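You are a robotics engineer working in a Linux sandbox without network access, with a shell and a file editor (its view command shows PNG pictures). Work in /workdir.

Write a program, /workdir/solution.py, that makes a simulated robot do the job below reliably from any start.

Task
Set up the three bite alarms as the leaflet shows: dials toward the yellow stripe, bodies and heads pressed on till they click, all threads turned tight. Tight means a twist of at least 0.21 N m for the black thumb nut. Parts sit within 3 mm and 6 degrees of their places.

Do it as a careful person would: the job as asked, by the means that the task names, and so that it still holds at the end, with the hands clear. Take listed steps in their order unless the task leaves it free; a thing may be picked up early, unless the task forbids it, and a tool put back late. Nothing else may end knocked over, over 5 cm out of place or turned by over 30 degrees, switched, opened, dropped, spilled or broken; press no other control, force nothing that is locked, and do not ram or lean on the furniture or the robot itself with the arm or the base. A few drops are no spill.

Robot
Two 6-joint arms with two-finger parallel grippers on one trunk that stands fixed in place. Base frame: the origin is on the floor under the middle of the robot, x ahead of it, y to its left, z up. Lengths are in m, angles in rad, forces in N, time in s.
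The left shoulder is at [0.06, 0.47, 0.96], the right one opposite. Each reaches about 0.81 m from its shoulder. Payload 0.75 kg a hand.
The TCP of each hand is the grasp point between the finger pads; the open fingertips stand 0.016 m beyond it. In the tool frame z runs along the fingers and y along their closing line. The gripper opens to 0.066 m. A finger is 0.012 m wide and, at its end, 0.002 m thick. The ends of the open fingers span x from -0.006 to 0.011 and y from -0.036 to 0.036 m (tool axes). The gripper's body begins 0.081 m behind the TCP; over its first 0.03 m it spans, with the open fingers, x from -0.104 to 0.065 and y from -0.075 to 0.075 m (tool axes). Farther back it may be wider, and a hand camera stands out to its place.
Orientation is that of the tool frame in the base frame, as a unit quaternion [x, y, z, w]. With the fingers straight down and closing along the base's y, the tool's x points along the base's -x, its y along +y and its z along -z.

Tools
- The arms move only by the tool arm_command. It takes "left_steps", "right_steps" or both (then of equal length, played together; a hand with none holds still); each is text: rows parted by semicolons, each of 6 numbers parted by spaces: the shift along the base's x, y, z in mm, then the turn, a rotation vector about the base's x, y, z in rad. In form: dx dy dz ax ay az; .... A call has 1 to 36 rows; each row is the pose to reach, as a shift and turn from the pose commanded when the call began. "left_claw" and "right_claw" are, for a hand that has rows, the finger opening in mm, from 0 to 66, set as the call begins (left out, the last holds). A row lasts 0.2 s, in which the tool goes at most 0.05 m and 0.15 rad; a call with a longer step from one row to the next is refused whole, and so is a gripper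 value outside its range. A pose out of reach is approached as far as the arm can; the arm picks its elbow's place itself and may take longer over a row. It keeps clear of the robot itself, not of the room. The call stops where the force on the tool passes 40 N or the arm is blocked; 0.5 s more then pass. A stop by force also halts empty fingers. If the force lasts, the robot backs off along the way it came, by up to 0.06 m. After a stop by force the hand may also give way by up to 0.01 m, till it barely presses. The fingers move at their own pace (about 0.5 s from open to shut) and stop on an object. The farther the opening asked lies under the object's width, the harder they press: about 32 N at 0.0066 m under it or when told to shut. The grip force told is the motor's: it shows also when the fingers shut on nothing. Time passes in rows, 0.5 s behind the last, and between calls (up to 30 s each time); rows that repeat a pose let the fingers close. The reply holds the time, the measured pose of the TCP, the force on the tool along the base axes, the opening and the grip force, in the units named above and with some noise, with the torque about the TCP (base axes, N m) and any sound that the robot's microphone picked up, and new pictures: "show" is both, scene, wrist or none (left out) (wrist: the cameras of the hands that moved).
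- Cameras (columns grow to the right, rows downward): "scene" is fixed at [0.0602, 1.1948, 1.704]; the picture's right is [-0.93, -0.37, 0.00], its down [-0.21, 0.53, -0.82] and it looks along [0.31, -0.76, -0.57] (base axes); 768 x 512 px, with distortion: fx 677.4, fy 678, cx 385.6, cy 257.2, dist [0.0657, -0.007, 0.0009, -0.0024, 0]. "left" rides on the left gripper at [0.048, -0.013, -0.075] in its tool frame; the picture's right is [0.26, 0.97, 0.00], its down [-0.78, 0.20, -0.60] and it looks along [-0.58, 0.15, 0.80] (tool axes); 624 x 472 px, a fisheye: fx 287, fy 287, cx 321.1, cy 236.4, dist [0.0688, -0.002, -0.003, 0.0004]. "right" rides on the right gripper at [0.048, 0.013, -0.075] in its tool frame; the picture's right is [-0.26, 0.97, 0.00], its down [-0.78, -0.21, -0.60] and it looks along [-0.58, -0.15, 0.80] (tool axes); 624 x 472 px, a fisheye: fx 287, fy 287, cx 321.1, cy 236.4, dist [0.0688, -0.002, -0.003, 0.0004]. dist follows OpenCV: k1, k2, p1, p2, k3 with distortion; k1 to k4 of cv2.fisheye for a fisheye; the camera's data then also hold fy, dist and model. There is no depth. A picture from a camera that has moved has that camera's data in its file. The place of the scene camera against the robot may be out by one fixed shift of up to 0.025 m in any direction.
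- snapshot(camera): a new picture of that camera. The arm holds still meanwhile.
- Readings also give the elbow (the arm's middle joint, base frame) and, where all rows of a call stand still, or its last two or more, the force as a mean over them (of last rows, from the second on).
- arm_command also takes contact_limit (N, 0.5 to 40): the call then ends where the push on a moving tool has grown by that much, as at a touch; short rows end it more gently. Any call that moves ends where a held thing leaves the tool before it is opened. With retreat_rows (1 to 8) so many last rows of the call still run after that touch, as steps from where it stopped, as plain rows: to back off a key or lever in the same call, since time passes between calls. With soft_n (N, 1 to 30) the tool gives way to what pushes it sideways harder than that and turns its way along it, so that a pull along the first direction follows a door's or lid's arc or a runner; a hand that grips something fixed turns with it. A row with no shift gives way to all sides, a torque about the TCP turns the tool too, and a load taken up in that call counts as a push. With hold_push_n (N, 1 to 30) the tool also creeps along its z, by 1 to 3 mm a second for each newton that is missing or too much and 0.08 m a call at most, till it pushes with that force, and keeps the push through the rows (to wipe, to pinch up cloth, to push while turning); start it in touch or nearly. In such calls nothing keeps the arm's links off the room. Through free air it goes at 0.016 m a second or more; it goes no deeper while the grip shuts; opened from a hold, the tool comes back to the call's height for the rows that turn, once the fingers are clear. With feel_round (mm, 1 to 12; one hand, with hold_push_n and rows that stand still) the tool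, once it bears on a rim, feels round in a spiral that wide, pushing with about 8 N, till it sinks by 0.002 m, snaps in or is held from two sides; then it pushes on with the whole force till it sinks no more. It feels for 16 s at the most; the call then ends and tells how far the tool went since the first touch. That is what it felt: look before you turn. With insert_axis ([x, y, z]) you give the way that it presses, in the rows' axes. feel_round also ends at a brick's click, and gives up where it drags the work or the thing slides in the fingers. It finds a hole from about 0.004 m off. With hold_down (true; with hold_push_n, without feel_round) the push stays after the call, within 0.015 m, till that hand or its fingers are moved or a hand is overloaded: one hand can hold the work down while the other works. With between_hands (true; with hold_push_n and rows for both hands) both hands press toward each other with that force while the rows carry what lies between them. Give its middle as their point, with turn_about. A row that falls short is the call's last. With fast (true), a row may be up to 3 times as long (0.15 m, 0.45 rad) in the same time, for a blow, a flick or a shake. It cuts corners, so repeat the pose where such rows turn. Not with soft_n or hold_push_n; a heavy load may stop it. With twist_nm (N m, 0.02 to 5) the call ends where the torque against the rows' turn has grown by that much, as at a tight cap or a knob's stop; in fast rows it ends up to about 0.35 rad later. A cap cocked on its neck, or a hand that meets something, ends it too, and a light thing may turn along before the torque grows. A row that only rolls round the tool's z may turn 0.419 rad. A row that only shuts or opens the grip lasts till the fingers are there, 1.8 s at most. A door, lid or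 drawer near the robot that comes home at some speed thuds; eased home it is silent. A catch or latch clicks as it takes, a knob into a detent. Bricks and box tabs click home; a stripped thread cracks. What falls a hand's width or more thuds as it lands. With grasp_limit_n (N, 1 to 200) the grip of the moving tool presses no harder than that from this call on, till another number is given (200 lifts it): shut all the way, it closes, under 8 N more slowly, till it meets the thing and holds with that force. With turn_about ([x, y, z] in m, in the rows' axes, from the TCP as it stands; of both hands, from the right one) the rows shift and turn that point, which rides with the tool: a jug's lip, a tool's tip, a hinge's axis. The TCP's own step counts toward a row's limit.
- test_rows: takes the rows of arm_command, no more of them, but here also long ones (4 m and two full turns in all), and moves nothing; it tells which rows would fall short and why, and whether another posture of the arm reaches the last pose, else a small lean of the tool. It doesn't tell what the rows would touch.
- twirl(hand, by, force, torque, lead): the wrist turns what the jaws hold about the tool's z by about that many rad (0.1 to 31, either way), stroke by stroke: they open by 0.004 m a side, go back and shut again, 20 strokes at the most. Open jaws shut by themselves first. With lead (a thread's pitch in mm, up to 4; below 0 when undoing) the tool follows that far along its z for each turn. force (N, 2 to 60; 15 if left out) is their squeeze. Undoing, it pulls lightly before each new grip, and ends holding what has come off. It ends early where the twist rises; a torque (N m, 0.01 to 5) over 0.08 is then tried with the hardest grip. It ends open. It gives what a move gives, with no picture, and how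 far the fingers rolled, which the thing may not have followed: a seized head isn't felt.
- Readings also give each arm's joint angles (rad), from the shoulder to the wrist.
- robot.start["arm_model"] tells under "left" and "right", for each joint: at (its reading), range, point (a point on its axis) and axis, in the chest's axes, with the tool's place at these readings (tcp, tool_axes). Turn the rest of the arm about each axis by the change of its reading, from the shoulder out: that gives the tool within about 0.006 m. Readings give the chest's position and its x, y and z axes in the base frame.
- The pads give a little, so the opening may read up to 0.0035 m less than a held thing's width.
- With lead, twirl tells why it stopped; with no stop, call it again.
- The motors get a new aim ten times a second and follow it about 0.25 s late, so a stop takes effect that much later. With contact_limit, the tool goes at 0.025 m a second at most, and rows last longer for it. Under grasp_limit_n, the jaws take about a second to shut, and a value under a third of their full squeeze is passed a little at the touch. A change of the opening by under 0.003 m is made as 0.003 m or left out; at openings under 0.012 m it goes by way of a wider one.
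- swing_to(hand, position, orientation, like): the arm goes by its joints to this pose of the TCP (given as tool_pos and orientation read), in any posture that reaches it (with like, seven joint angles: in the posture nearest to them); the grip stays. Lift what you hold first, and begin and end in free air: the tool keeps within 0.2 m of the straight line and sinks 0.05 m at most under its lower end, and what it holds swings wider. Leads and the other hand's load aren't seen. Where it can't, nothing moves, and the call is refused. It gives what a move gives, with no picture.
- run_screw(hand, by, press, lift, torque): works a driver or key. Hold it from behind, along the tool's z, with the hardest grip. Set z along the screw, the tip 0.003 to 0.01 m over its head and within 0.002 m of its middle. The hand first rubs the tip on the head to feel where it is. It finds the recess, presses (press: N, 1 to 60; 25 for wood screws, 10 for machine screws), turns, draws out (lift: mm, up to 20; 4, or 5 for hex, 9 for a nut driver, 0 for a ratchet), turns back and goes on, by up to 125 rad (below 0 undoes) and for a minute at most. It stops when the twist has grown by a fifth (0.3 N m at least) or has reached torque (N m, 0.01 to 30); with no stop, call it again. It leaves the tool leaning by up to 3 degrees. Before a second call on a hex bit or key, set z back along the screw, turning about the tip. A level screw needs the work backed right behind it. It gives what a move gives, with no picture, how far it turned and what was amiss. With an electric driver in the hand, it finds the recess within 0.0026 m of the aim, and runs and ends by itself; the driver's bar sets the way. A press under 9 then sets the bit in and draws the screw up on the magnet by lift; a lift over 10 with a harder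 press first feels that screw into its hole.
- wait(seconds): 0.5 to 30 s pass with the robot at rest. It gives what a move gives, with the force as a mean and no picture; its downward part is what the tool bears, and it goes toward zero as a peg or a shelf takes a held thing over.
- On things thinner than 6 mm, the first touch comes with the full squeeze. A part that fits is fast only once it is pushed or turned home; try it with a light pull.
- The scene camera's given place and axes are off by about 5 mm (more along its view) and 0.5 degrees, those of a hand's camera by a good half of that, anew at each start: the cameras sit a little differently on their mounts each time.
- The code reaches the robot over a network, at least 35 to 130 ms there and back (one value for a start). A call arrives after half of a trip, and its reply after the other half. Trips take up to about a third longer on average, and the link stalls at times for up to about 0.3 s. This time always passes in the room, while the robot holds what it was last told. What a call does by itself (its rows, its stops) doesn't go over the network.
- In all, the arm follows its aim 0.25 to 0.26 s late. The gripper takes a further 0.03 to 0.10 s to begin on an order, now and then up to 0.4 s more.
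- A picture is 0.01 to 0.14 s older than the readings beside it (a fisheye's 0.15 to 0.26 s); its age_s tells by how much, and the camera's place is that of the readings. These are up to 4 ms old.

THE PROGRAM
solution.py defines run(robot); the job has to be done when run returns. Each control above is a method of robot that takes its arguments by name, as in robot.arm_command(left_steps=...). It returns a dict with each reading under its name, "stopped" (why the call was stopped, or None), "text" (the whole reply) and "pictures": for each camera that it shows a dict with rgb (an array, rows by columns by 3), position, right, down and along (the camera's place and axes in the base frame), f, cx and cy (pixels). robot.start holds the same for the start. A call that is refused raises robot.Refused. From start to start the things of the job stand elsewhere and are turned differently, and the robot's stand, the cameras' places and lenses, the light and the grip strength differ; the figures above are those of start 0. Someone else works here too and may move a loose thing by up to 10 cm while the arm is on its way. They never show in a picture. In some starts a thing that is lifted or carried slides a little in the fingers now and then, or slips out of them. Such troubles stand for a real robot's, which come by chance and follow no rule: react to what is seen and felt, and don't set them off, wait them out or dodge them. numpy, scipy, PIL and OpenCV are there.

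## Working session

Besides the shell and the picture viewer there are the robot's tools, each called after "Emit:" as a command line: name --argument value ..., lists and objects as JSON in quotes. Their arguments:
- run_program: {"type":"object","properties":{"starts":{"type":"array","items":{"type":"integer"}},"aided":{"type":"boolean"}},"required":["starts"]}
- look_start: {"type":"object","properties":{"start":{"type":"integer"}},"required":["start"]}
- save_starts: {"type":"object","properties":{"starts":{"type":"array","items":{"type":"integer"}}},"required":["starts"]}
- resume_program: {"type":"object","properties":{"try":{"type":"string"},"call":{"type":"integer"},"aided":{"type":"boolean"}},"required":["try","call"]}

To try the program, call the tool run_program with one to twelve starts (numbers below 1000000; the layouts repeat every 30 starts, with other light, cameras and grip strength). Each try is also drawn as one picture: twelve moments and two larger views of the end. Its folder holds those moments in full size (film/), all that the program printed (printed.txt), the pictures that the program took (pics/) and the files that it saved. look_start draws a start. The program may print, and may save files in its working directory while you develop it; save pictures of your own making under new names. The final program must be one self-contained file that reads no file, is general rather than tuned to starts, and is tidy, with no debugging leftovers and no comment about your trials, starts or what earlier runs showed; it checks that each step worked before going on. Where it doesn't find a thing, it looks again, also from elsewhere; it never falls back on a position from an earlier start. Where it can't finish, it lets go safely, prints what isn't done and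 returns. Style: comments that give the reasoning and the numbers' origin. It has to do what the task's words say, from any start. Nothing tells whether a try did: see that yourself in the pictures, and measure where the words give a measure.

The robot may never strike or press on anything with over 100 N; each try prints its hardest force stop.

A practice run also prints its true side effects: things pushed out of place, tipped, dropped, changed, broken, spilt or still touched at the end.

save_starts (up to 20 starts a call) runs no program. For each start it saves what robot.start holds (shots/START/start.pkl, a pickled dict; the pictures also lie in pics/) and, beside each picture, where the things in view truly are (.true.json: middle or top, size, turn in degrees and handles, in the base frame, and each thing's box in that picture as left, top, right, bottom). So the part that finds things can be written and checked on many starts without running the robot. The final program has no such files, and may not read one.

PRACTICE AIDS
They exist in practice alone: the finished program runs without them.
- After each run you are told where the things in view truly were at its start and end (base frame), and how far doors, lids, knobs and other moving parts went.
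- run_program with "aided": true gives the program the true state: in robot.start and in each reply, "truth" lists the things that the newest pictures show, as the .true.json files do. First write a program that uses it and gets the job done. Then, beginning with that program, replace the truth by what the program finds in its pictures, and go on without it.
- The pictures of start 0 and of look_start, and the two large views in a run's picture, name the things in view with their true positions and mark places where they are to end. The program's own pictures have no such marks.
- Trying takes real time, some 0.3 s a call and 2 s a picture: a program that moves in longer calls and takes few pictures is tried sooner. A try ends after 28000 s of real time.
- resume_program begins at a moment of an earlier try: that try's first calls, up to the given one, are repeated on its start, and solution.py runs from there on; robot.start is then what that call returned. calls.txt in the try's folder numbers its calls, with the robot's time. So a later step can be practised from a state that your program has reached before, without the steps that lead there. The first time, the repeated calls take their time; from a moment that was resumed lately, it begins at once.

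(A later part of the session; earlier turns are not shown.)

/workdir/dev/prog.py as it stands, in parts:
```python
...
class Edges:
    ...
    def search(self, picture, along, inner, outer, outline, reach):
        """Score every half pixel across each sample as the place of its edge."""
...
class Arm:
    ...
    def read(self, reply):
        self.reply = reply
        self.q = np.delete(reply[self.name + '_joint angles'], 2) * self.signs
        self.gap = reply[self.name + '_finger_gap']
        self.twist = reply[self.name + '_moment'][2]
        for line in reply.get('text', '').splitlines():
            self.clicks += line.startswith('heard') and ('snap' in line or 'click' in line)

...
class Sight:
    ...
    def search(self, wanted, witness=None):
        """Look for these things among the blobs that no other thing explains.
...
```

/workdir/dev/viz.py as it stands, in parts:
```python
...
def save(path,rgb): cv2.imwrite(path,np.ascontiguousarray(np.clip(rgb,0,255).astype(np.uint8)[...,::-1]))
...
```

Emit:
run_program --starts '[120,121,122,123,124,125,126,127,128,129]'

```text
start 120: the program ran to its end; ended at 2065 s after 564 calls; force stops 0; side effects: none; picture: runs/030_start120/film.png
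truly, at the start (base frame, m): square post middle [0.61, -0.218, 0.81], turned -90.0 degrees; square post middle [0.61, -0.282, 0.81], turned -90.0 degrees; buzz bar middle [0.456, 0.081, 0.754], turned -90.0 degrees; alarm battery middle [0.384, -0.256, 0.764], turned -110.0 degrees; alarm battery middle [0.646, -0.279, 0.764], turned -81.0 degrees; alarm battery middle [0.617, -0.39, 0.764], turned -111.0 degrees; black thumb nut middle [0.34, -0.107, 0.748], turned -102.0 degrees; black thumb nut middle [0.528, -0.261, 0.748], turned -106.0 degrees; red alarm body middle [0.459, 0.381, 0.773], turned -72.0 degrees; red alarm head middle [0.577, 0.453, 0.77], turned -70.0 degrees; green alarm body middle [0.469, 0.48, 0.773], turned -116.0 degrees; green alarm head middle [0.541, 0.275, 0.77], turned -89.0 degrees; blue alarm body middle [0.372, 0.249, 0.773], turned -97.0 degrees; blue alarm head middle [0.531, 0.347, 0.77], turned -122.0 degrees
truly, at the end (base frame, m): square post middle [0.59, 0.12, 0.812], turned -93.0 degrees; square post middle [0.59, -0.02, 0.812], turned -2.0 degrees; buzz bar middle [0.59, 0.05, 0.862], turned -90.0 degrees; black thumb nut middle [0.59, -0.02, 0.87], turned -52.0 degrees; black thumb nut middle [0.59, 0.12, 0.87], turned -137.0 degrees; red alarm body middle [0.592, 0.19, 0.895], turned -90.0 degrees; red alarm head middle [0.592, 0.19, 0.954], turned -90.0 degrees; green alarm body middle [0.59, 0.05, 0.895], turned -91.0 degrees; green alarm head middle [0.591, 0.05, 0.954], turned -91.0 degrees; blue alarm body middle [0.589, -0.09, 0.895], turned -90.0 degrees; blue alarm head middle [0.589, -0.09, 0.954], turned -90.0 degrees
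right post: the post is not where it was
right post: the post slipped out of the fingers

start 121: the program ran to its end; ended at 1980 s after 542 calls; force stops 1, the hardest at 40 N; side effects: none; picture: runs/030_start121/film.png
truly, at the start (base frame, m): square post middle [0.61, -0.218, 0.81], turned -90.0 degrees; square post middle [0.61, -0.282, 0.81], turned -90.0 degrees; buzz bar middle [0.426, 0.062, 0.754], turned -73.0 degrees; alarm battery middle [0.42, -0.248, 0.764], turned -60.0 degrees; alarm battery middle [0.41, -0.305, 0.764], turned -56.0 degrees; alarm battery middle [0.505, -0.411, 0.764], turned -74.0 degrees; black thumb nut middle [0.395, -0.181, 0.748], turned -119.0 degrees; black thumb nut middle [0.453, -0.15, 0.748], turned -96.0 degrees; red alarm body middle [0.382, 0.277, 0.773], turned -122.0 degrees; red alarm head middle [0.466, 0.475, 0.77], turned -102.0 degrees; green alarm body middle [0.352, 0.403, 0.773], turned -113.0 degrees; green alarm head middle [0.678, 0.197, 0.77], turned -123.0 degrees; blue alarm body middle [0.574, 0.226, 0.773], turned -76.0 degrees; blue alarm head middle [0.562, 0.413, 0.77], turned -73.0 degrees
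truly, at the end (base frame, m): square post middle [0.59, -0.02, 0.812], turned 178.0 degrees; square post middle [0.59, 0.12, 0.812], turned -2.0 degrees; buzz bar middle [0.59, 0.05, 0.862], turned -90.0 degrees; black thumb nut middle [0.59, -0.02, 0.87], turned 169.0 degrees; black thumb nut middle [0.59, 0.12, 0.87], turned -118.0 degrees; red alarm body middle [0.589, 0.19, 0.895], turned -90.0 degrees; red alarm head middle [0.589, 0.19, 0.954], turned -91.0 degrees; green alarm body middle [0.59, 0.05, 0.895], turned -91.0 degrees; green alarm head middle [0.59, 0.05, 0.954], turned -91.0 degrees; blue alarm body middle [0.591, -0.09, 0.895], turned -90.0 degrees; blue alarm head middle [0.591, -0.09, 0.954], turned -90.0 degrees

start 122: the program ran to its end; ended at 1801 s after 497 calls; force stops 0; side effects: none; picture: runs/030_start122/film.png
truly, at the start (base frame, m): square post middle [0.61, -0.218, 0.81], turned -90.0 degrees; square post middle [0.61, -0.282, 0.81], turned -90.0 degrees; buzz bar middle [0.408, 0.023, 0.754], turned -77.0 degrees; alarm battery middle [0.517, -0.262, 0.764], turned -101.0 degrees; alarm battery middle [0.67, -0.342, 0.764], turned -52.0 degrees; alarm battery middle [0.517, -0.318, 0.764], turned -91.0 degrees; black thumb nut middle [0.404, -0.196, 0.748], turned -53.0 degrees; black thumb nut middle [0.455, -0.325, 0.748], turned -122.0 degrees; red alarm body middle [0.366, 0.377, 0.773], turned -103.0 degrees; red alarm head middle [0.509, 0.503, 0.77], turned -58.0 degrees; green alarm body middle [0.485, 0.429, 0.773], turned -90.0 degrees; green alarm head middle [0.609, 0.239, 0.77], turned -95.0 degrees; blue alarm body middle [0.508, 0.252, 0.773], turned -56.0 degrees; blue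 alarm head middle [0.554, 0.332, 0.77], turned -91.0 degrees
truly, at the end (base frame, m): square post middle [0.59, -0.02, 0.812], turned 177.0 degrees; square post middle [0.59, 0.12, 0.812], turned -2.0 degrees; buzz bar middle [0.59, 0.051, 0.862], turned -90.0 degrees; black thumb nut middle [0.59, 0.12, 0.87], turned 0.0 degrees; black thumb nut middle [0.59, -0.02, 0.87], turned 136.0 degrees; red alarm body middle [0.591, 0.191, 0.895], turned -90.0 degrees; red alarm head middle [0.591, 0.191, 0.954], turned -90.0 degrees; green alarm body middle [0.59, 0.051, 0.895], turned -91.0 degrees; green alarm head middle [0.59, 0.051, 0.954], turned -91.0 degrees; blue alarm body middle [0.59, -0.089, 0.895], turned -90.0 degrees; blue alarm head middle [0.59, -0.089, 0.954], turned -90.0 degrees

start 123: the program ran to its end; ended at 2116 s after 572 calls; force stops 0; side effects: none; picture: runs/030_start123/film.png
truly, at the start (base frame, m): square post middle [0.61, -0.218, 0.81], turned -90.0 degrees; square post middle [0.61, -0.282, 0.81], turned -90.0 degrees; buzz bar middle [0.439, 0.05, 0.754], turned -114.0 degrees; alarm battery middle [0.427, -0.232, 0.764], turned -93.0 degrees; alarm battery middle [0.655, -0.337, 0.764], turned -67.0 degrees; alarm battery middle [0.54, -0.382, 0.764], turned -64.0 degrees; black thumb nut middle [0.564, -0.126, 0.748], turned -110.0 degrees; black thumb nut middle [0.566, -0.295, 0.748], turned -72.0 degrees; red alarm body middle [0.464, 0.394, 0.773], turned -72.0 degrees; red alarm head middle [0.538, 0.444, 0.77], turned -106.0 degrees; green alarm body middle [0.442, 0.469, 0.773], turned -75.0 degrees; green alarm head middle [0.63, 0.321, 0.77], turned -67.0 degrees; blue alarm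 body middle [0.595, 0.219, 0.773], turned -83.0 degrees; blue alarm head middle [0.539, 0.302, 0.77], turned -104.0 degrees
truly, at the end (base frame, m): square post middle [0.59, -0.02, 0.812], turned 179.0 degrees; square post middle [0.59, 0.12, 0.812], turned -1.0 degrees; buzz bar middle [0.591, 0.05, 0.862], turned -90.0 degrees; alarm battery middle [0.591, -0.09, 0.926], turned -89.0 degrees; black thumb nut middle [0.59, 0.12, 0.87], turned -64.0 degrees; black thumb nut middle [0.59, -0.02, 0.87], turned -39.0 degrees; red alarm body middle [0.591, 0.19, 0.895], turned -90.0 degrees; red alarm head middle [0.591, 0.19, 0.954], turned -90.0 degrees; green alarm body middle [0.591, 0.05, 0.895], turned -90.0 degrees; green alarm head middle [0.591, 0.05, 0.954], turned -91.0 degrees; blue alarm body middle [0.591, -0.09, 0.895], turned -90.0 degrees; blue alarm head middle [0.591, -0.09, 0.954], turned -90.0 degrees
bar: the bar does not go in
red head: the red head does not go in

start 124: the program ran to its end; ended at 1827 s after 506 calls; force stops 1, the hardest at 40 N; side effects: none; picture: runs/030_start124/film.png
truly, at the start (base frame, m): square post middle [0.61, -0.218, 0.81], turned -90.0 degrees; square post middle [0.61, -0.282, 0.81], turned -90.0 degrees; buzz bar middle [0.424, 0.071, 0.754], turned -82.0 degrees; alarm battery middle [0.511, -0.32, 0.764], turned -94.0 degrees; alarm battery middle [0.659, -0.249, 0.764], turned -80.0 degrees; alarm battery middle [0.552, -0.41, 0.764], turned -112.0 degrees; black thumb nut middle [0.386, -0.137, 0.748], turned -100.0 degrees; black thumb nut middle [0.437, -0.197, 0.748], turned -78.0 degrees; red alarm body middle [0.338, 0.296, 0.773], turned -112.0 degrees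; red alarm head middle [0.583, 0.49, 0.77], turned -104.0 degrees; green alarm body middle [0.499, 0.396, 0.773], turned -54.0 degrees; green alarm head middle [0.528, 0.236, 0.77], turned -67.0 degrees; blue alarm body middle [0.435, 0.305, 0.773], turned -108.0 degrees; blue alarm head middle [0.588, 0.338, 0.77], turned -106.0 degrees
truly, at the end (base frame, m): square post middle [0.59, -0.02, 0.812], turned 177.0 degrees; square post middle [0.59, 0.12, 0.812], turned -3.0 degrees; buzz bar middle [0.59, 0.05, 0.862], turned -90.0 degrees; black thumb nut middle [0.59, 0.12, 0.87], turned 45.0 degrees; black thumb nut middle [0.59, -0.02, 0.87], turned -35.0 degrees; red alarm body middle [0.592, 0.19, 0.895], turned -90.0 degrees; red alarm head middle [0.592, 0.19, 0.954], turned -90.0 degrees; green alarm body middle [0.591, 0.05, 0.895], turned -91.0 degrees; green alarm head middle [0.591, 0.05, 0.954], turned -91.0 degrees; blue alarm body middle [0.59, -0.09, 0.895], turned -90.0 degrees; blue alarm head middle [0.59, -0.09, 0.954], turned -90.0 degrees

start 125: the program ran to its end; ended at 1873 s after 513 calls; force stops 0; side effects: none; picture: runs/030_start125/film.png
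truly, at the start (base frame, m): square post middle [0.61, -0.218, 0.81], turned -90.0 degrees; square post middle [0.61, -0.282, 0.81], turned -90.0 degrees; buzz bar middle [0.456, 0.072, 0.754], turned -66.0 degrees; alarm battery middle [0.469, -0.389, 0.764], turned -61.0 degrees; alarm battery middle [0.645, -0.413, 0.764], turned -76.0 degrees; alarm battery middle [0.525, -0.296, 0.764], turned -57.0 degrees; black thumb nut middle [0.373, -0.19, 0.748], turned -55.0 degrees; black thumb nut middle [0.499, -0.183, 0.748], turned -76.0 degrees; red alarm body middle [0.358, 0.374, 0.773], turned -81.0 degrees; red alarm head middle [0.494, 0.48, 0.77], turned -100.0 degrees; green alarm body middle [0.488, 0.384, 0.773], turned -66.0 degrees; green alarm head middle [0.635, 0.305, 0.77], turned -72.0 degrees; blue alarm body middle [0.429, 0.295, 0.773], turned -115.0 degrees; blue alarm head middle [0.52, 0.311, 0.77], turned -91.0 degrees
truly, at the end (base frame, m): square post middle [0.59, -0.02, 0.812], turned 177.0 degrees; square post middle [0.59, 0.12, 0.812], turned -2.0 degrees; buzz bar middle [0.59, 0.049, 0.862], turned -89.0 degrees; black thumb nut middle [0.59, 0.12, 0.87], turned -120.0 degrees; black thumb nut middle [0.59, -0.02, 0.87], turned -59.0 degrees; red alarm body middle [0.589, 0.189, 0.895], turned -90.0 degrees; red alarm head middle [0.589, 0.189, 0.954], turned -91.0 degrees; green alarm body middle [0.59, 0.049, 0.895], turned -91.0 degrees; green alarm head middle [0.59, 0.049, 0.954], turned -91.0 degrees; blue alarm body middle [0.591, -0.091, 0.895], turned -90.0 degrees; blue alarm head middle [0.591, -0.091, 0.954], turned -90.0 degrees
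red battery: the battery slipped out of the fingers

start 126: the program ran to its end; ended at 1732 s after 470 calls; force stops 0; side effects: none; picture: runs/030_start126/film.png
truly, at the start (base frame, m): square post middle [0.61, -0.218, 0.81], turned -90.0 degrees; square post middle [0.61, -0.282, 0.81], turned -90.0 degrees; buzz bar middle [0.429, 0.022, 0.754], turned -114.0 degrees; alarm battery middle [0.503, -0.428, 0.764], turned -54.0 degrees; alarm battery middle [0.555, -0.303, 0.764], turned -125.0 degrees; alarm battery middle [0.673, -0.38, 0.764], turned -67.0 degrees; black thumb nut middle [0.439, -0.219, 0.748], turned -120.0 degrees; black thumb nut middle [0.553, -0.194, 0.748], turned -108.0 degrees; red alarm body middle [0.401, 0.338, 0.773], turned -126.0 degrees; red alarm head middle [0.48, 0.489, 0.77], turned -117.0 degrees; green alarm body middle [0.493, 0.421, 0.773], turned -72.0 degrees; green alarm head middle [0.564, 0.244, 0.77], turned -123.0 degrees; blue alarm body middle [0.473, 0.323, 0.773], turned -124.0 degrees; blue alarm head middle [0.554, 0.329, 0.77], turned -68.0 degrees
truly, at the end (base frame, m): square post middle [0.59, -0.02, 0.812], turned 178.0 degrees; square post middle [0.59, 0.12, 0.812], turned -2.0 degrees; buzz bar middle [0.59, 0.05, 0.862], turned -90.0 degrees; black thumb nut middle [0.59, -0.02, 0.87], turned -98.0 degrees; red alarm body middle [0.59, 0.19, 0.895], turned -90.0 degrees; red alarm head middle [0.59, 0.19, 0.954], turned -90.0 degrees; green alarm body middle [0.59, 0.05, 0.895], turned -90.0 degrees; green alarm head middle [0.59, 0.05, 0.954], turned -90.0 degrees; blue alarm body middle [0.59, -0.09, 0.895], turned -90.0 degrees; blue alarm head middle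 [0.59, -0.09, 0.954], turned -90.0 degrees
left nut: the nut is not where it was

start 127: the program ran to its end; ended at 1783 s after 506 calls; force stops 0; side effects: none; picture: runs/030_start127/film.png
truly, at the start (base frame, m): square post middle [0.61, -0.218, 0.81], turned -90.0 degrees; square post middle [0.61, -0.282, 0.81], turned -90.0 degrees; buzz bar middle [0.409, 0.018, 0.754], turned -78.0 degrees; alarm battery middle [0.573, -0.424, 0.764], turned -124.0 degrees; alarm battery middle [0.567, -0.299, 0.764], turned -69.0 degrees; alarm battery middle [0.584, -0.358, 0.764], turned -75.0 degrees; black thumb nut middle [0.552, -0.228, 0.748], turned -80.0 degrees; black thumb nut middle [0.447, -0.313, 0.748], turned -77.0 degrees; red alarm body middle [0.354, 0.31, 0.773], turned -117.0 degrees; red alarm head middle [0.596, 0.459, 0.77], turned -123.0 degrees; green alarm body middle [0.344, 0.428, 0.773], turned -83.0 degrees; green alarm head middle [0.615, 0.235, 0.77], turned -127.0 degrees; blue alarm body middle [0.488, 0.329, 0.773], turned -64.0 degrees; blue alarm head middle [0.523, 0.398, 0.77], turned -80.0 degrees
truly, at the end (base frame, m): square post middle [0.59, -0.02, 0.812], turned 179.0 degrees; square post middle [0.59, 0.12, 0.812], turned -1.0 degrees; buzz bar middle [0.59, 0.05, 0.862], turned -90.0 degrees; alarm battery middle [0.591, -0.09, 0.926], turned -90.0 degrees; black thumb nut middle [0.59, -0.02, 0.87], turned -57.0 degrees; black thumb nut middle [0.59, 0.12, 0.87], turned 139.0 degrees; red alarm body middle [0.589, 0.19, 0.895], turned -90.0 degrees; red alarm head middle [0.589, 0.19, 0.954], turned -90.0 degrees; green alarm body middle [0.59, 0.05, 0.895], turned -90.0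 degrees; green alarm head middle [0.59, 0.05, 0.954], turned -90.0 degrees; blue alarm body middle [0.591, -0.09, 0.895], turned -90.0 degrees; blue alarm head middle [0.591, -0.09, 0.954], turned -90.0 degrees

start 128: the program ran to its end; ended at 1935 s after 550 calls; force stops 1, the hardest at 40 N; side effects: none; picture: runs/030_start128/film.png
truly, at the start (base frame, m): square post middle [0.61, -0.218, 0.81], turned -90.0 degrees; square post middle [0.61, -0.282, 0.81], turned -90.0 degrees; buzz bar middle [0.45, 0.029, 0.754], turned -114.0 degrees; alarm battery middle [0.48, -0.372, 0.764], turned -82.0 degrees; alarm battery middle [0.521, -0.331, 0.764], turned -112.0 degrees; alarm battery middle [0.547, -0.269, 0.764], turned -53.0 degrees; black thumb nut middle [0.584, -0.113, 0.748], turned -51.0 degrees; black thumb nut middle [0.35, -0.216, 0.748], turned -100.0 degrees; red alarm body middle [0.356, 0.305, 0.773], turned -103.0 degrees; red alarm head middle [0.493, 0.345, 0.77], turned -80.0 degrees; green alarm body middle [0.476, 0.42, 0.773], turned -93.0 degrees; green alarm head middle [0.566, 0.239, 0.77], turned -83.0 degrees; blue alarm body middle [0.503, 0.256, 0.773], turned -73.0 degrees; blue alarm head middle [0.559, 0.331, 0.77], turned -81.0 degrees
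truly, at the end (base frame, m): square post middle [0.59, -0.02, 0.812], turned 178.0 degrees; square post middle [0.59, 0.12, 0.812], turned -2.0 degrees; buzz bar middle [0.59, 0.051, 0.862], turned -90.0 degrees; black thumb nut middle [0.59, 0.12, 0.87], turned 20.0 degrees; black thumb nut middle [0.59, -0.02, 0.87], turned -59.0 degrees; red alarm body middle [0.59, 0.191, 0.895], turned -90.0 degrees; red alarm head middle [0.59, 0.191, 0.954], turned -91.0 degrees; green alarm body middle [0.59, 0.051, 0.895], turned -90.0 degrees; green alarm head middle [0.59, 0.051, 0.954], turned -90.0 degrees; blue alarm body middle [0.59, -0.089, 0.895], turned -90.0 degrees; blue alarm head middle [0.59, -0.089, 0.954], turned -89.0 degrees
left post: the post does not go home

start 129: the program ran to its end; ended at 1844 s after 524 calls; force stops 1, the hardest at 40 N; side effects: none; picture: runs/030_start129/film.png
truly, at the start (base frame, m): square post middle [0.61, -0.218, 0.81], turned -90.0 degrees; square post middle [0.61, -0.282, 0.81], turned -90.0 degrees; buzz bar middle [0.428, 0.019, 0.754], turned -84.0 degrees; alarm battery middle [0.567, -0.425, 0.764], turned -124.0 degrees; alarm battery middle [0.413, -0.285, 0.764], turned -90.0 degrees; alarm battery middle [0.737, -0.351, 0.764], turned -109.0 degrees; black thumb nut middle [0.56, -0.245, 0.748], turned -103.0 degrees; black thumb nut middle [0.351, -0.272, 0.748], turned -67.0 degrees; red alarm body middle [0.504, 0.39, 0.773], turned -103.0 degrees; red alarm head middle [0.483, 0.488, 0.77], turned -54.0 degrees; green alarm body middle [0.406, 0.454, 0.773], turned -102.0 degrees; green alarm head middle [0.618, 0.229, 0.77], turned -99.0 degrees; blue alarm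 body middle [0.513, 0.185, 0.773], turned -83.0 degrees; blue alarm head middle [0.609, 0.418, 0.77], turned -74.0 degrees
truly, at the end (base frame, m): square post middle [0.59, -0.02, 0.812], turned 178.0 degrees; square post middle [0.59, 0.12, 0.812], turned -2.0 degrees; buzz bar middle [0.589, 0.05, 0.862], turned -90.0 degrees; black thumb nut middle [0.59, 0.12, 0.87], turned -136.0 degrees; black thumb nut middle [0.59, -0.02, 0.87], turned -15.0 degrees; red alarm body middle [0.59, 0.19, 0.895], turned -90.0 degrees; red alarm head middle [0.59, 0.19, 0.954], turned -89.0 degrees; green alarm body middle [0.589, 0.05, 0.895], turned -90.0 degrees; green alarm head middle [0.589, 0.05, 0.954], turned -91.0 degrees; blue alarm body middle [0.589, -0.09, 0.895], turned -90.0 degrees; blue alarm head middle [0.589, -0.09, 0.954], turned -90.0 degrees
left nut: the nut is not where it was
left nut: the nut is not where it was
```

```bash
cd /workdir; ls runs/030_start126 runs/030_start126/film; sed -n '1,3p' runs/030_start126/calls.txt | cut -c1-400; grep -n "twist_nm" runs/030_start126/calls.txt | tail -3 | cut -c1-700
```

```text
runs/030_start126:
calls.txt
film
film.png
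pics
printed.txt
solution.py

runs/030_start126/film:
00_0s.png
01_66s.png
02_118s.png
03_183s.png
04_279s.png
05_418s.png
06_524s.png
07_762s.png
08_1060s.png
09_1305s.png
10_1535s.png
11_1732s.png
1 2.5 s swing_to
2 4.6 s swing_to
3 9.9 s arm_command
```

View /workdir/runs/030_start126/film.png

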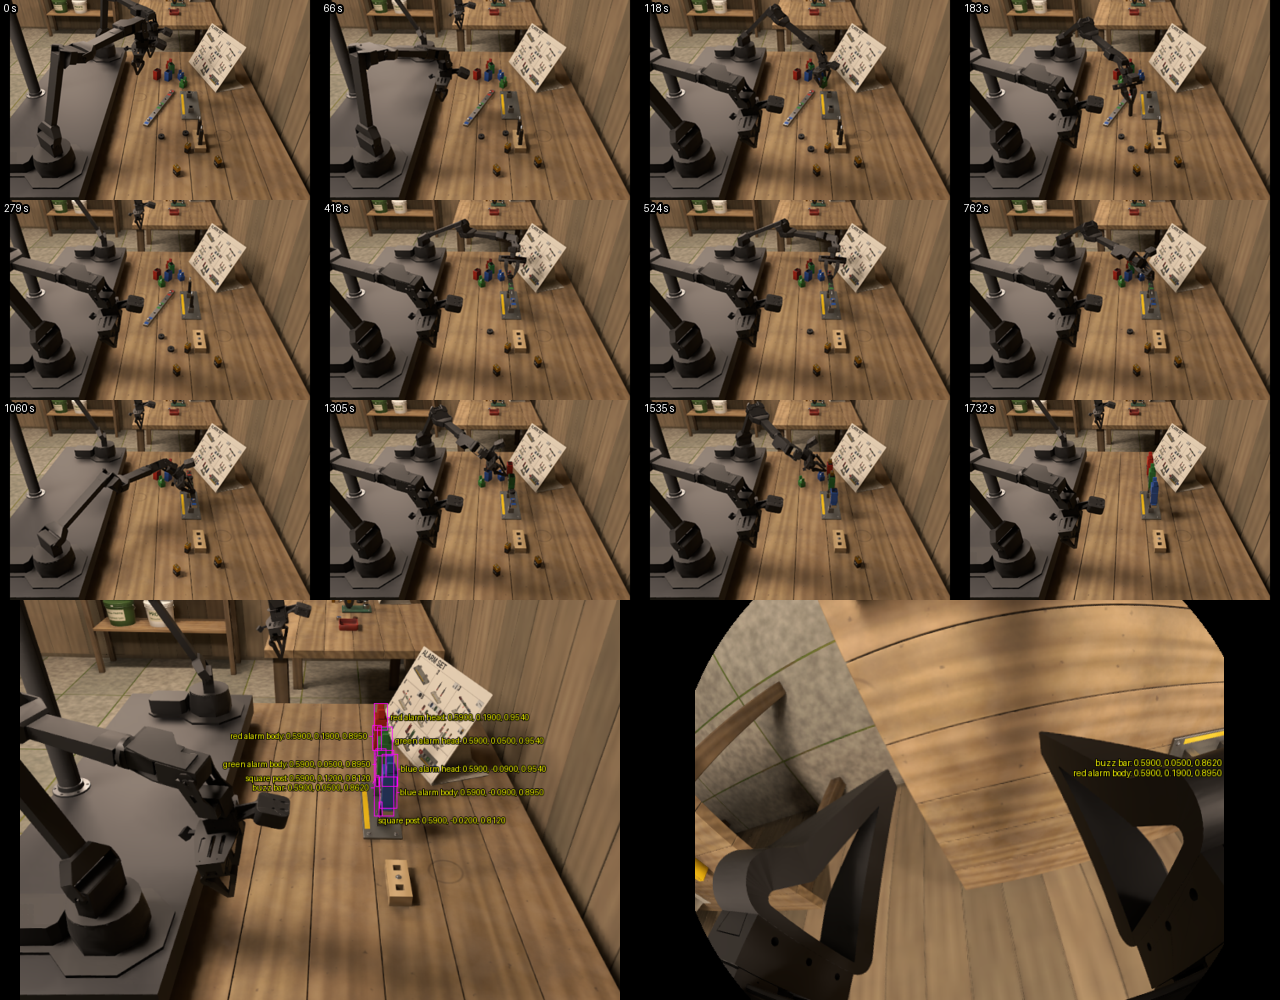

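```bash
cd /workdir; cat > /tmp/last.py <<'E'
import sys,glob
from PIL import Image,ImageDraw
runs=sorted(glob.glob('runs/%s_start*'%sys.argv[1]));W,H=440,260
S=Image.new('RGB',(W*4,H*((len(runs)+3)//4)))
for i,r in enumerate(runs):
    f=sorted(glob.glob(r+'/pics/*t.png'),key=lambda f:int(f.split('/')[-1].split('_')[0]))[-1]
    im=Image.open(f).convert('RGB').crop((110,180,550,440));ImageDraw.Draw(im).text((4,4),r[5:]+' '+f.split('/')[-1]);S.paste(im,(W*(i%4),H*(i//4)))
S.save('/tmp/a.png')
E
python /tmp/last.py 030
```

```text
(no output)
```

View /tmp/a.png

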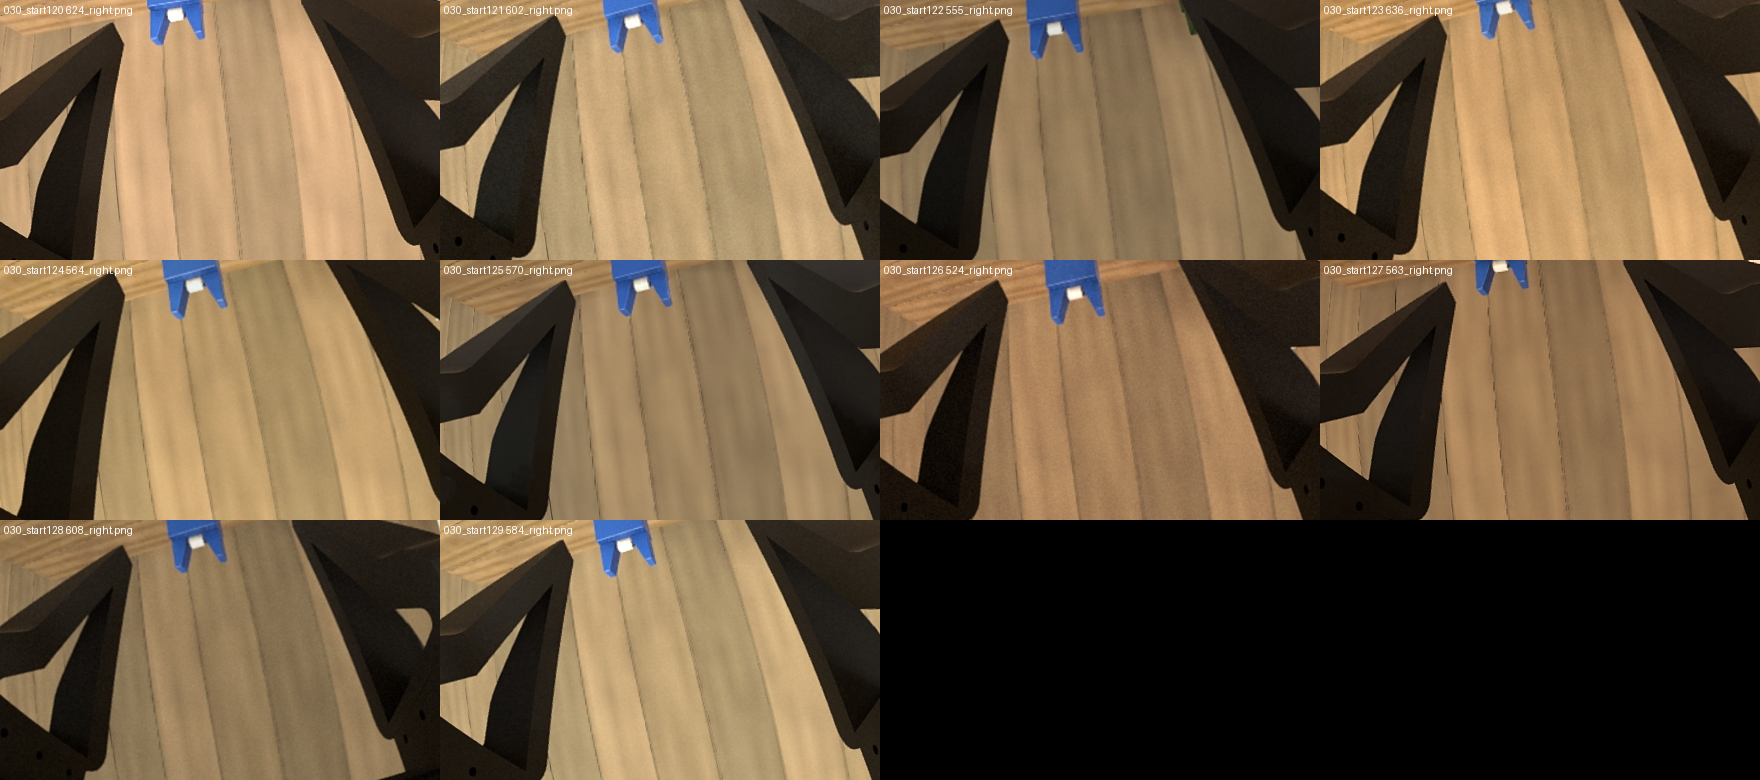

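```bash
cd /workdir; sed -i 's/.crop((110,180,550,440))/.rotate(180).crop((60,170,560,472))/; s/W,H=440,260/W,H=500,302/' /tmp/last.py; python /tmp/last.py 030
```

```text
(no output)
```

View /tmp/a.png

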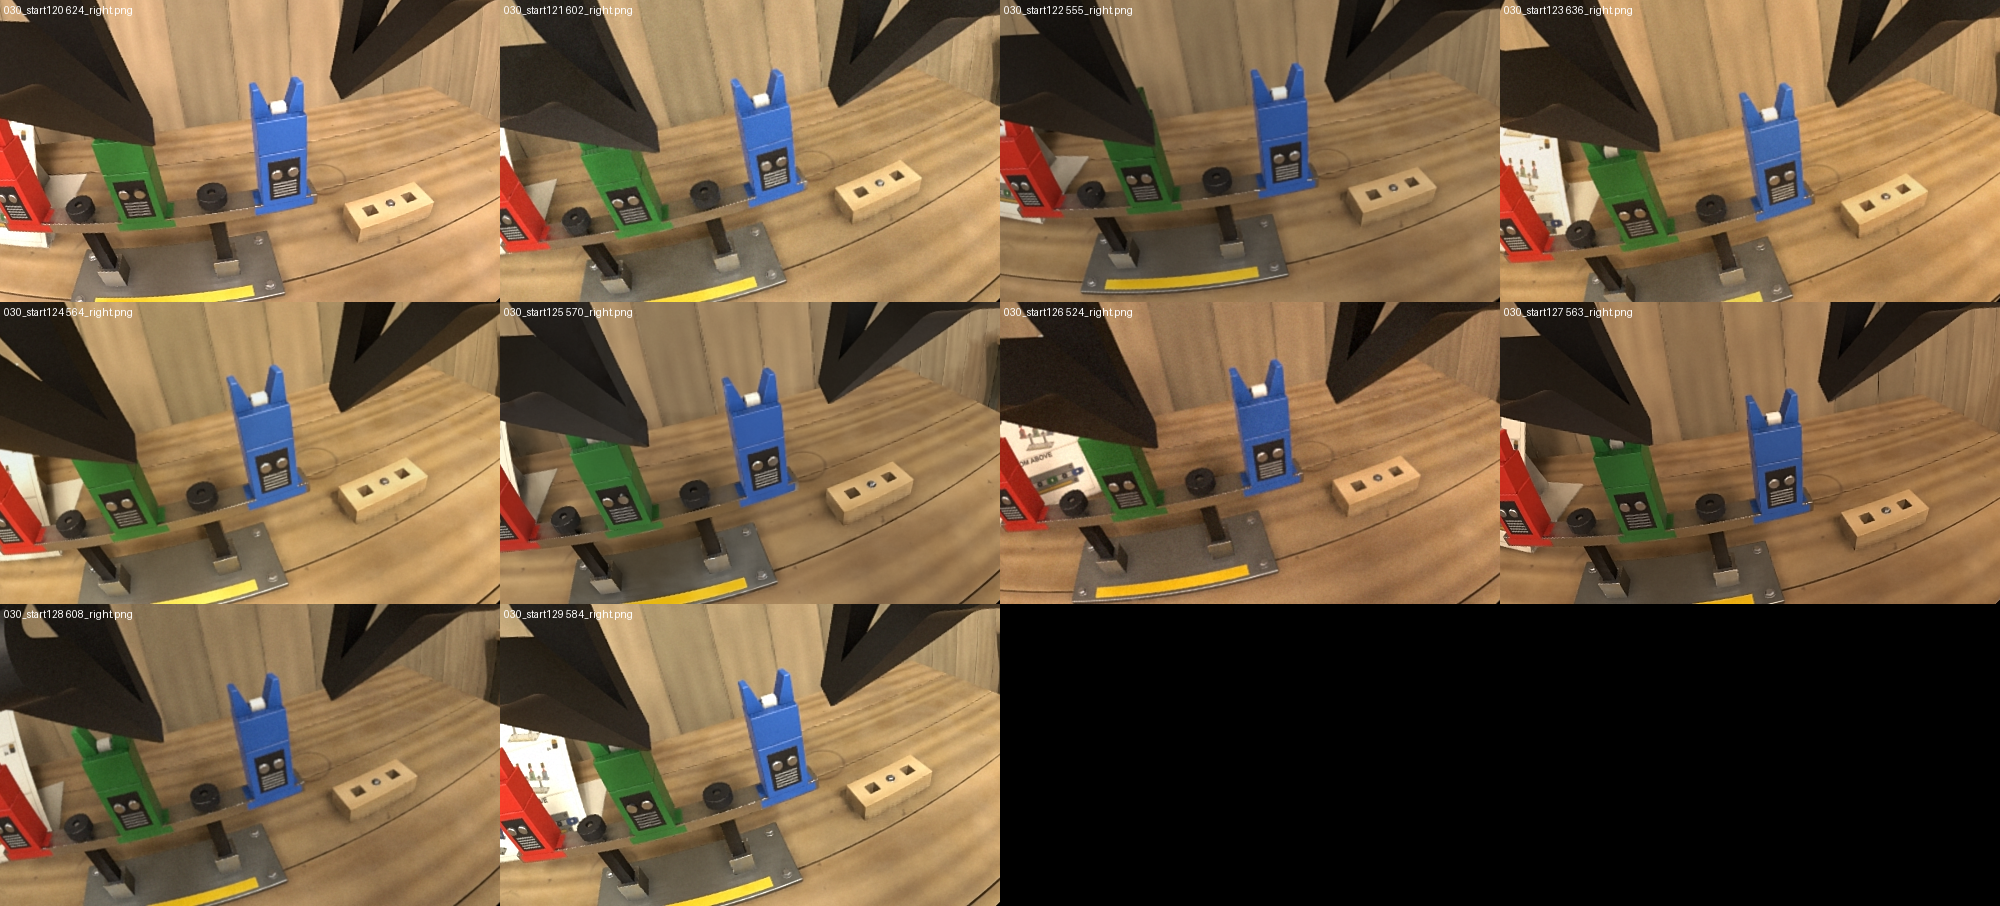

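```bash
cd /workdir; cat > /tmp/nt.py <<'E'
import re,glob,sys,numpy as np
for f in sorted(glob.glob('runs/%s_*/notes.txt'%sys.argv[1])):
    s=open(f).read()
    for side in('left','right'):
        m=re.search(r'== %s nut.*?(?=\n\s*\d+ == |\Z)'%side,s,re.S)
        if not m: continue
        L=m[0].splitlines();S=[]
        for l in L:
            a=re.search(r'stroke Mz (\S+) gap (\S+) ?(.*)',l);b=re.search(r'  nut \[.*\] \w+ \S+ (\S+) (\S+)$',l)
            if a: S.append([float(a[1]),'T' if 'torque' in a[3] else 'F' if a[3] else '',None])
            if b and S: S[-1][2]=float(b[2])
        free=np.median([x[0] for x in S[:-5]])
        print(f[5:16],side[0],len(S),'free %.2f'%free,' | '.join('%.2f%s %s'%(x[0],x[1],'' if x[2] is None else '%.0f'%x[2]) for x in S[-5:]))
E
python /tmp/nt.py 026
```

```text
026_start20 l 20 free 0.22 0.24 77 | 0.20 -50 | 0.50 -158 | 0.26 -158 | 0.39 -158
026_start20 r 32 free 0.08 0.27 1 | 0.01 -3 | 0.37 -4 | 0.06 -4 | 0.31 -4
026_start21 l 23 free 0.10 0.33 -126 | 0.42 -126 | 0.09 -127 | -0.15F -127 | 0.45 -138
026_start21 r 32 free 0.11 -0.11 -70 | 0.40 -130 | 0.23 -138 | 0.48 -139 | 0.28 -139
026_start22 l 23 free 0.17 0.45 -92 | 0.11 -92 | 0.42 -93 | -0.04 -93 | 0.49 -93
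026_start22 r 32 free 0.10 0.45 -40 | 0.23 -47 | 0.26 -49 | 0.11 -50 | 0.45 -52
026_start23 l 20 free 0.19 0.17 109 | 0.20 -17 | 0.41 -98 | 0.28 -98 | 0.28 -98
026_start23 r 35 free 0.17 -0.02 -50 | 0.32 -50 | 0.02 -51 | 0.01 -52 | 0.40 -53
026_start24 l 22 free 0.16 0.60 -45 | 0.19 -45 | 0.40 -47 | 0.19 -47 | 0.43 -48
026_start24 r 31 free 0.11 0.19 16 | 0.06 -46 | 0.36 -57 | 0.28 -58 | 0.28 -59
026_start25 l 20 free 0.16 0.15 -176 | 0.19 58 | 0.48 18 | 0.32 15 | 0.43 14
026_start25 r 32 free 0.06 0.03 -11 | 0.30 -13 | 0.32 -14 | 0.03 -23 | 0.43 -25
026_start26 l 29 free 0.19 0.21 -104 | 0.68 -105 | 0.25 -106 | 0.57 -107 | 0.46 -107
026_start26 r 31 free 0.05 0.06 51 | 0.50 -13 | 0.37 -24 | 0.18 -24 | 0.40 -24
026_start27 l 26 free 0.21 0.64 163 | 0.13 158 | -0.46F 155 | 0.63 154 | 0.35 154
026_start27 r 33 free 0.06 0.37 -46 | 0.02 -47 | 0.49 -48 | 0.08 -48 | 0.32 -53
026_start28 l 21 free 0.20 0.18 135 | 0.09 10 | 0.69 -75 | 0.44 -75 | 0.30 -76
026_start28 r 33 free 0.12 0.09 -64 | 0.19 -65 | 0.30 -65 | 0.15 -66 | 0.53 -66
026_start29 l 30 free 0.15 -0.20F -32 | -0.02T -32 | 0.35 -33 | 0.25 -34 | 0.58 -34
026_start29 r 35 free 0.12 -0.28F -36 | -0.25F -36 | 0.56 -37 | -0.24F -37 | 0.47 -37
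```

```bash
cd /workdir; ls; cmp solution.py runs/030_start120/solution.py && echo same; wc -l solution.py; sed -n 1,60p solution.py
```

```text
dev
pics
runs
shots
solution.py
src
start0
same
2261 solution.py
"""Sets up three bite alarms on their stand, in the leaflet's order.

Two posts go into the plate, the bar over their studs, and two thumb nuts are turned tight on it.
Then each colour's body is snapped onto its peg, gets a battery, and has its head snapped on.

The fits are closer than the arms know their own place, so everything is steered by the hands'
cameras: the edges of known shapes are fitted to every picture, and one filter keeps the parts'
poses and the arms' errors in step.  Each step is checked by sight, grip width, click or twist,
and is tried again from what is then seen if it did not work.
"""

import collections
import contextlib
import functools
import itertools
import math

import cv2
import numpy as np
from scipy.spatial import ConvexHull
from scipy.spatial.transform import Rotation

MM = 1e-3
DEG = np.pi / 180
EX, EY, EZ = np.eye(3)


# ---------------------------------------------------------------------------
# Poses
# ---------------------------------------------------------------------------

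def turn(vector):
    """Rotation matrix of a rotation vector."""
    return cv2.Rodrigues(np.asarray(vector, float))[0]


def turn_of(matrix):
    """Rotation vector of a rotation matrix."""
    return Rotation.from_matrix(matrix).as_rotvec()


def unit(v):
    return v / (np.linalg.norm(v, axis=-1, keepdims=True) + 1e-12)


def angle_of(step):
    """The turn in a shift and turn, in degrees."""
    return np.linalg.norm(step[3:]) / DEG


def wrap(angle, period=2 * np.pi):
    return (angle + period / 2) % period - period / 2


class Pose:
    """A place p and axes R.  `a @ b` chains poses or carries points."""

    def __init__(self, p=(0, 0, 0), R=np.eye(3)):
        self.p, self.R = np.array(p, float), R
```

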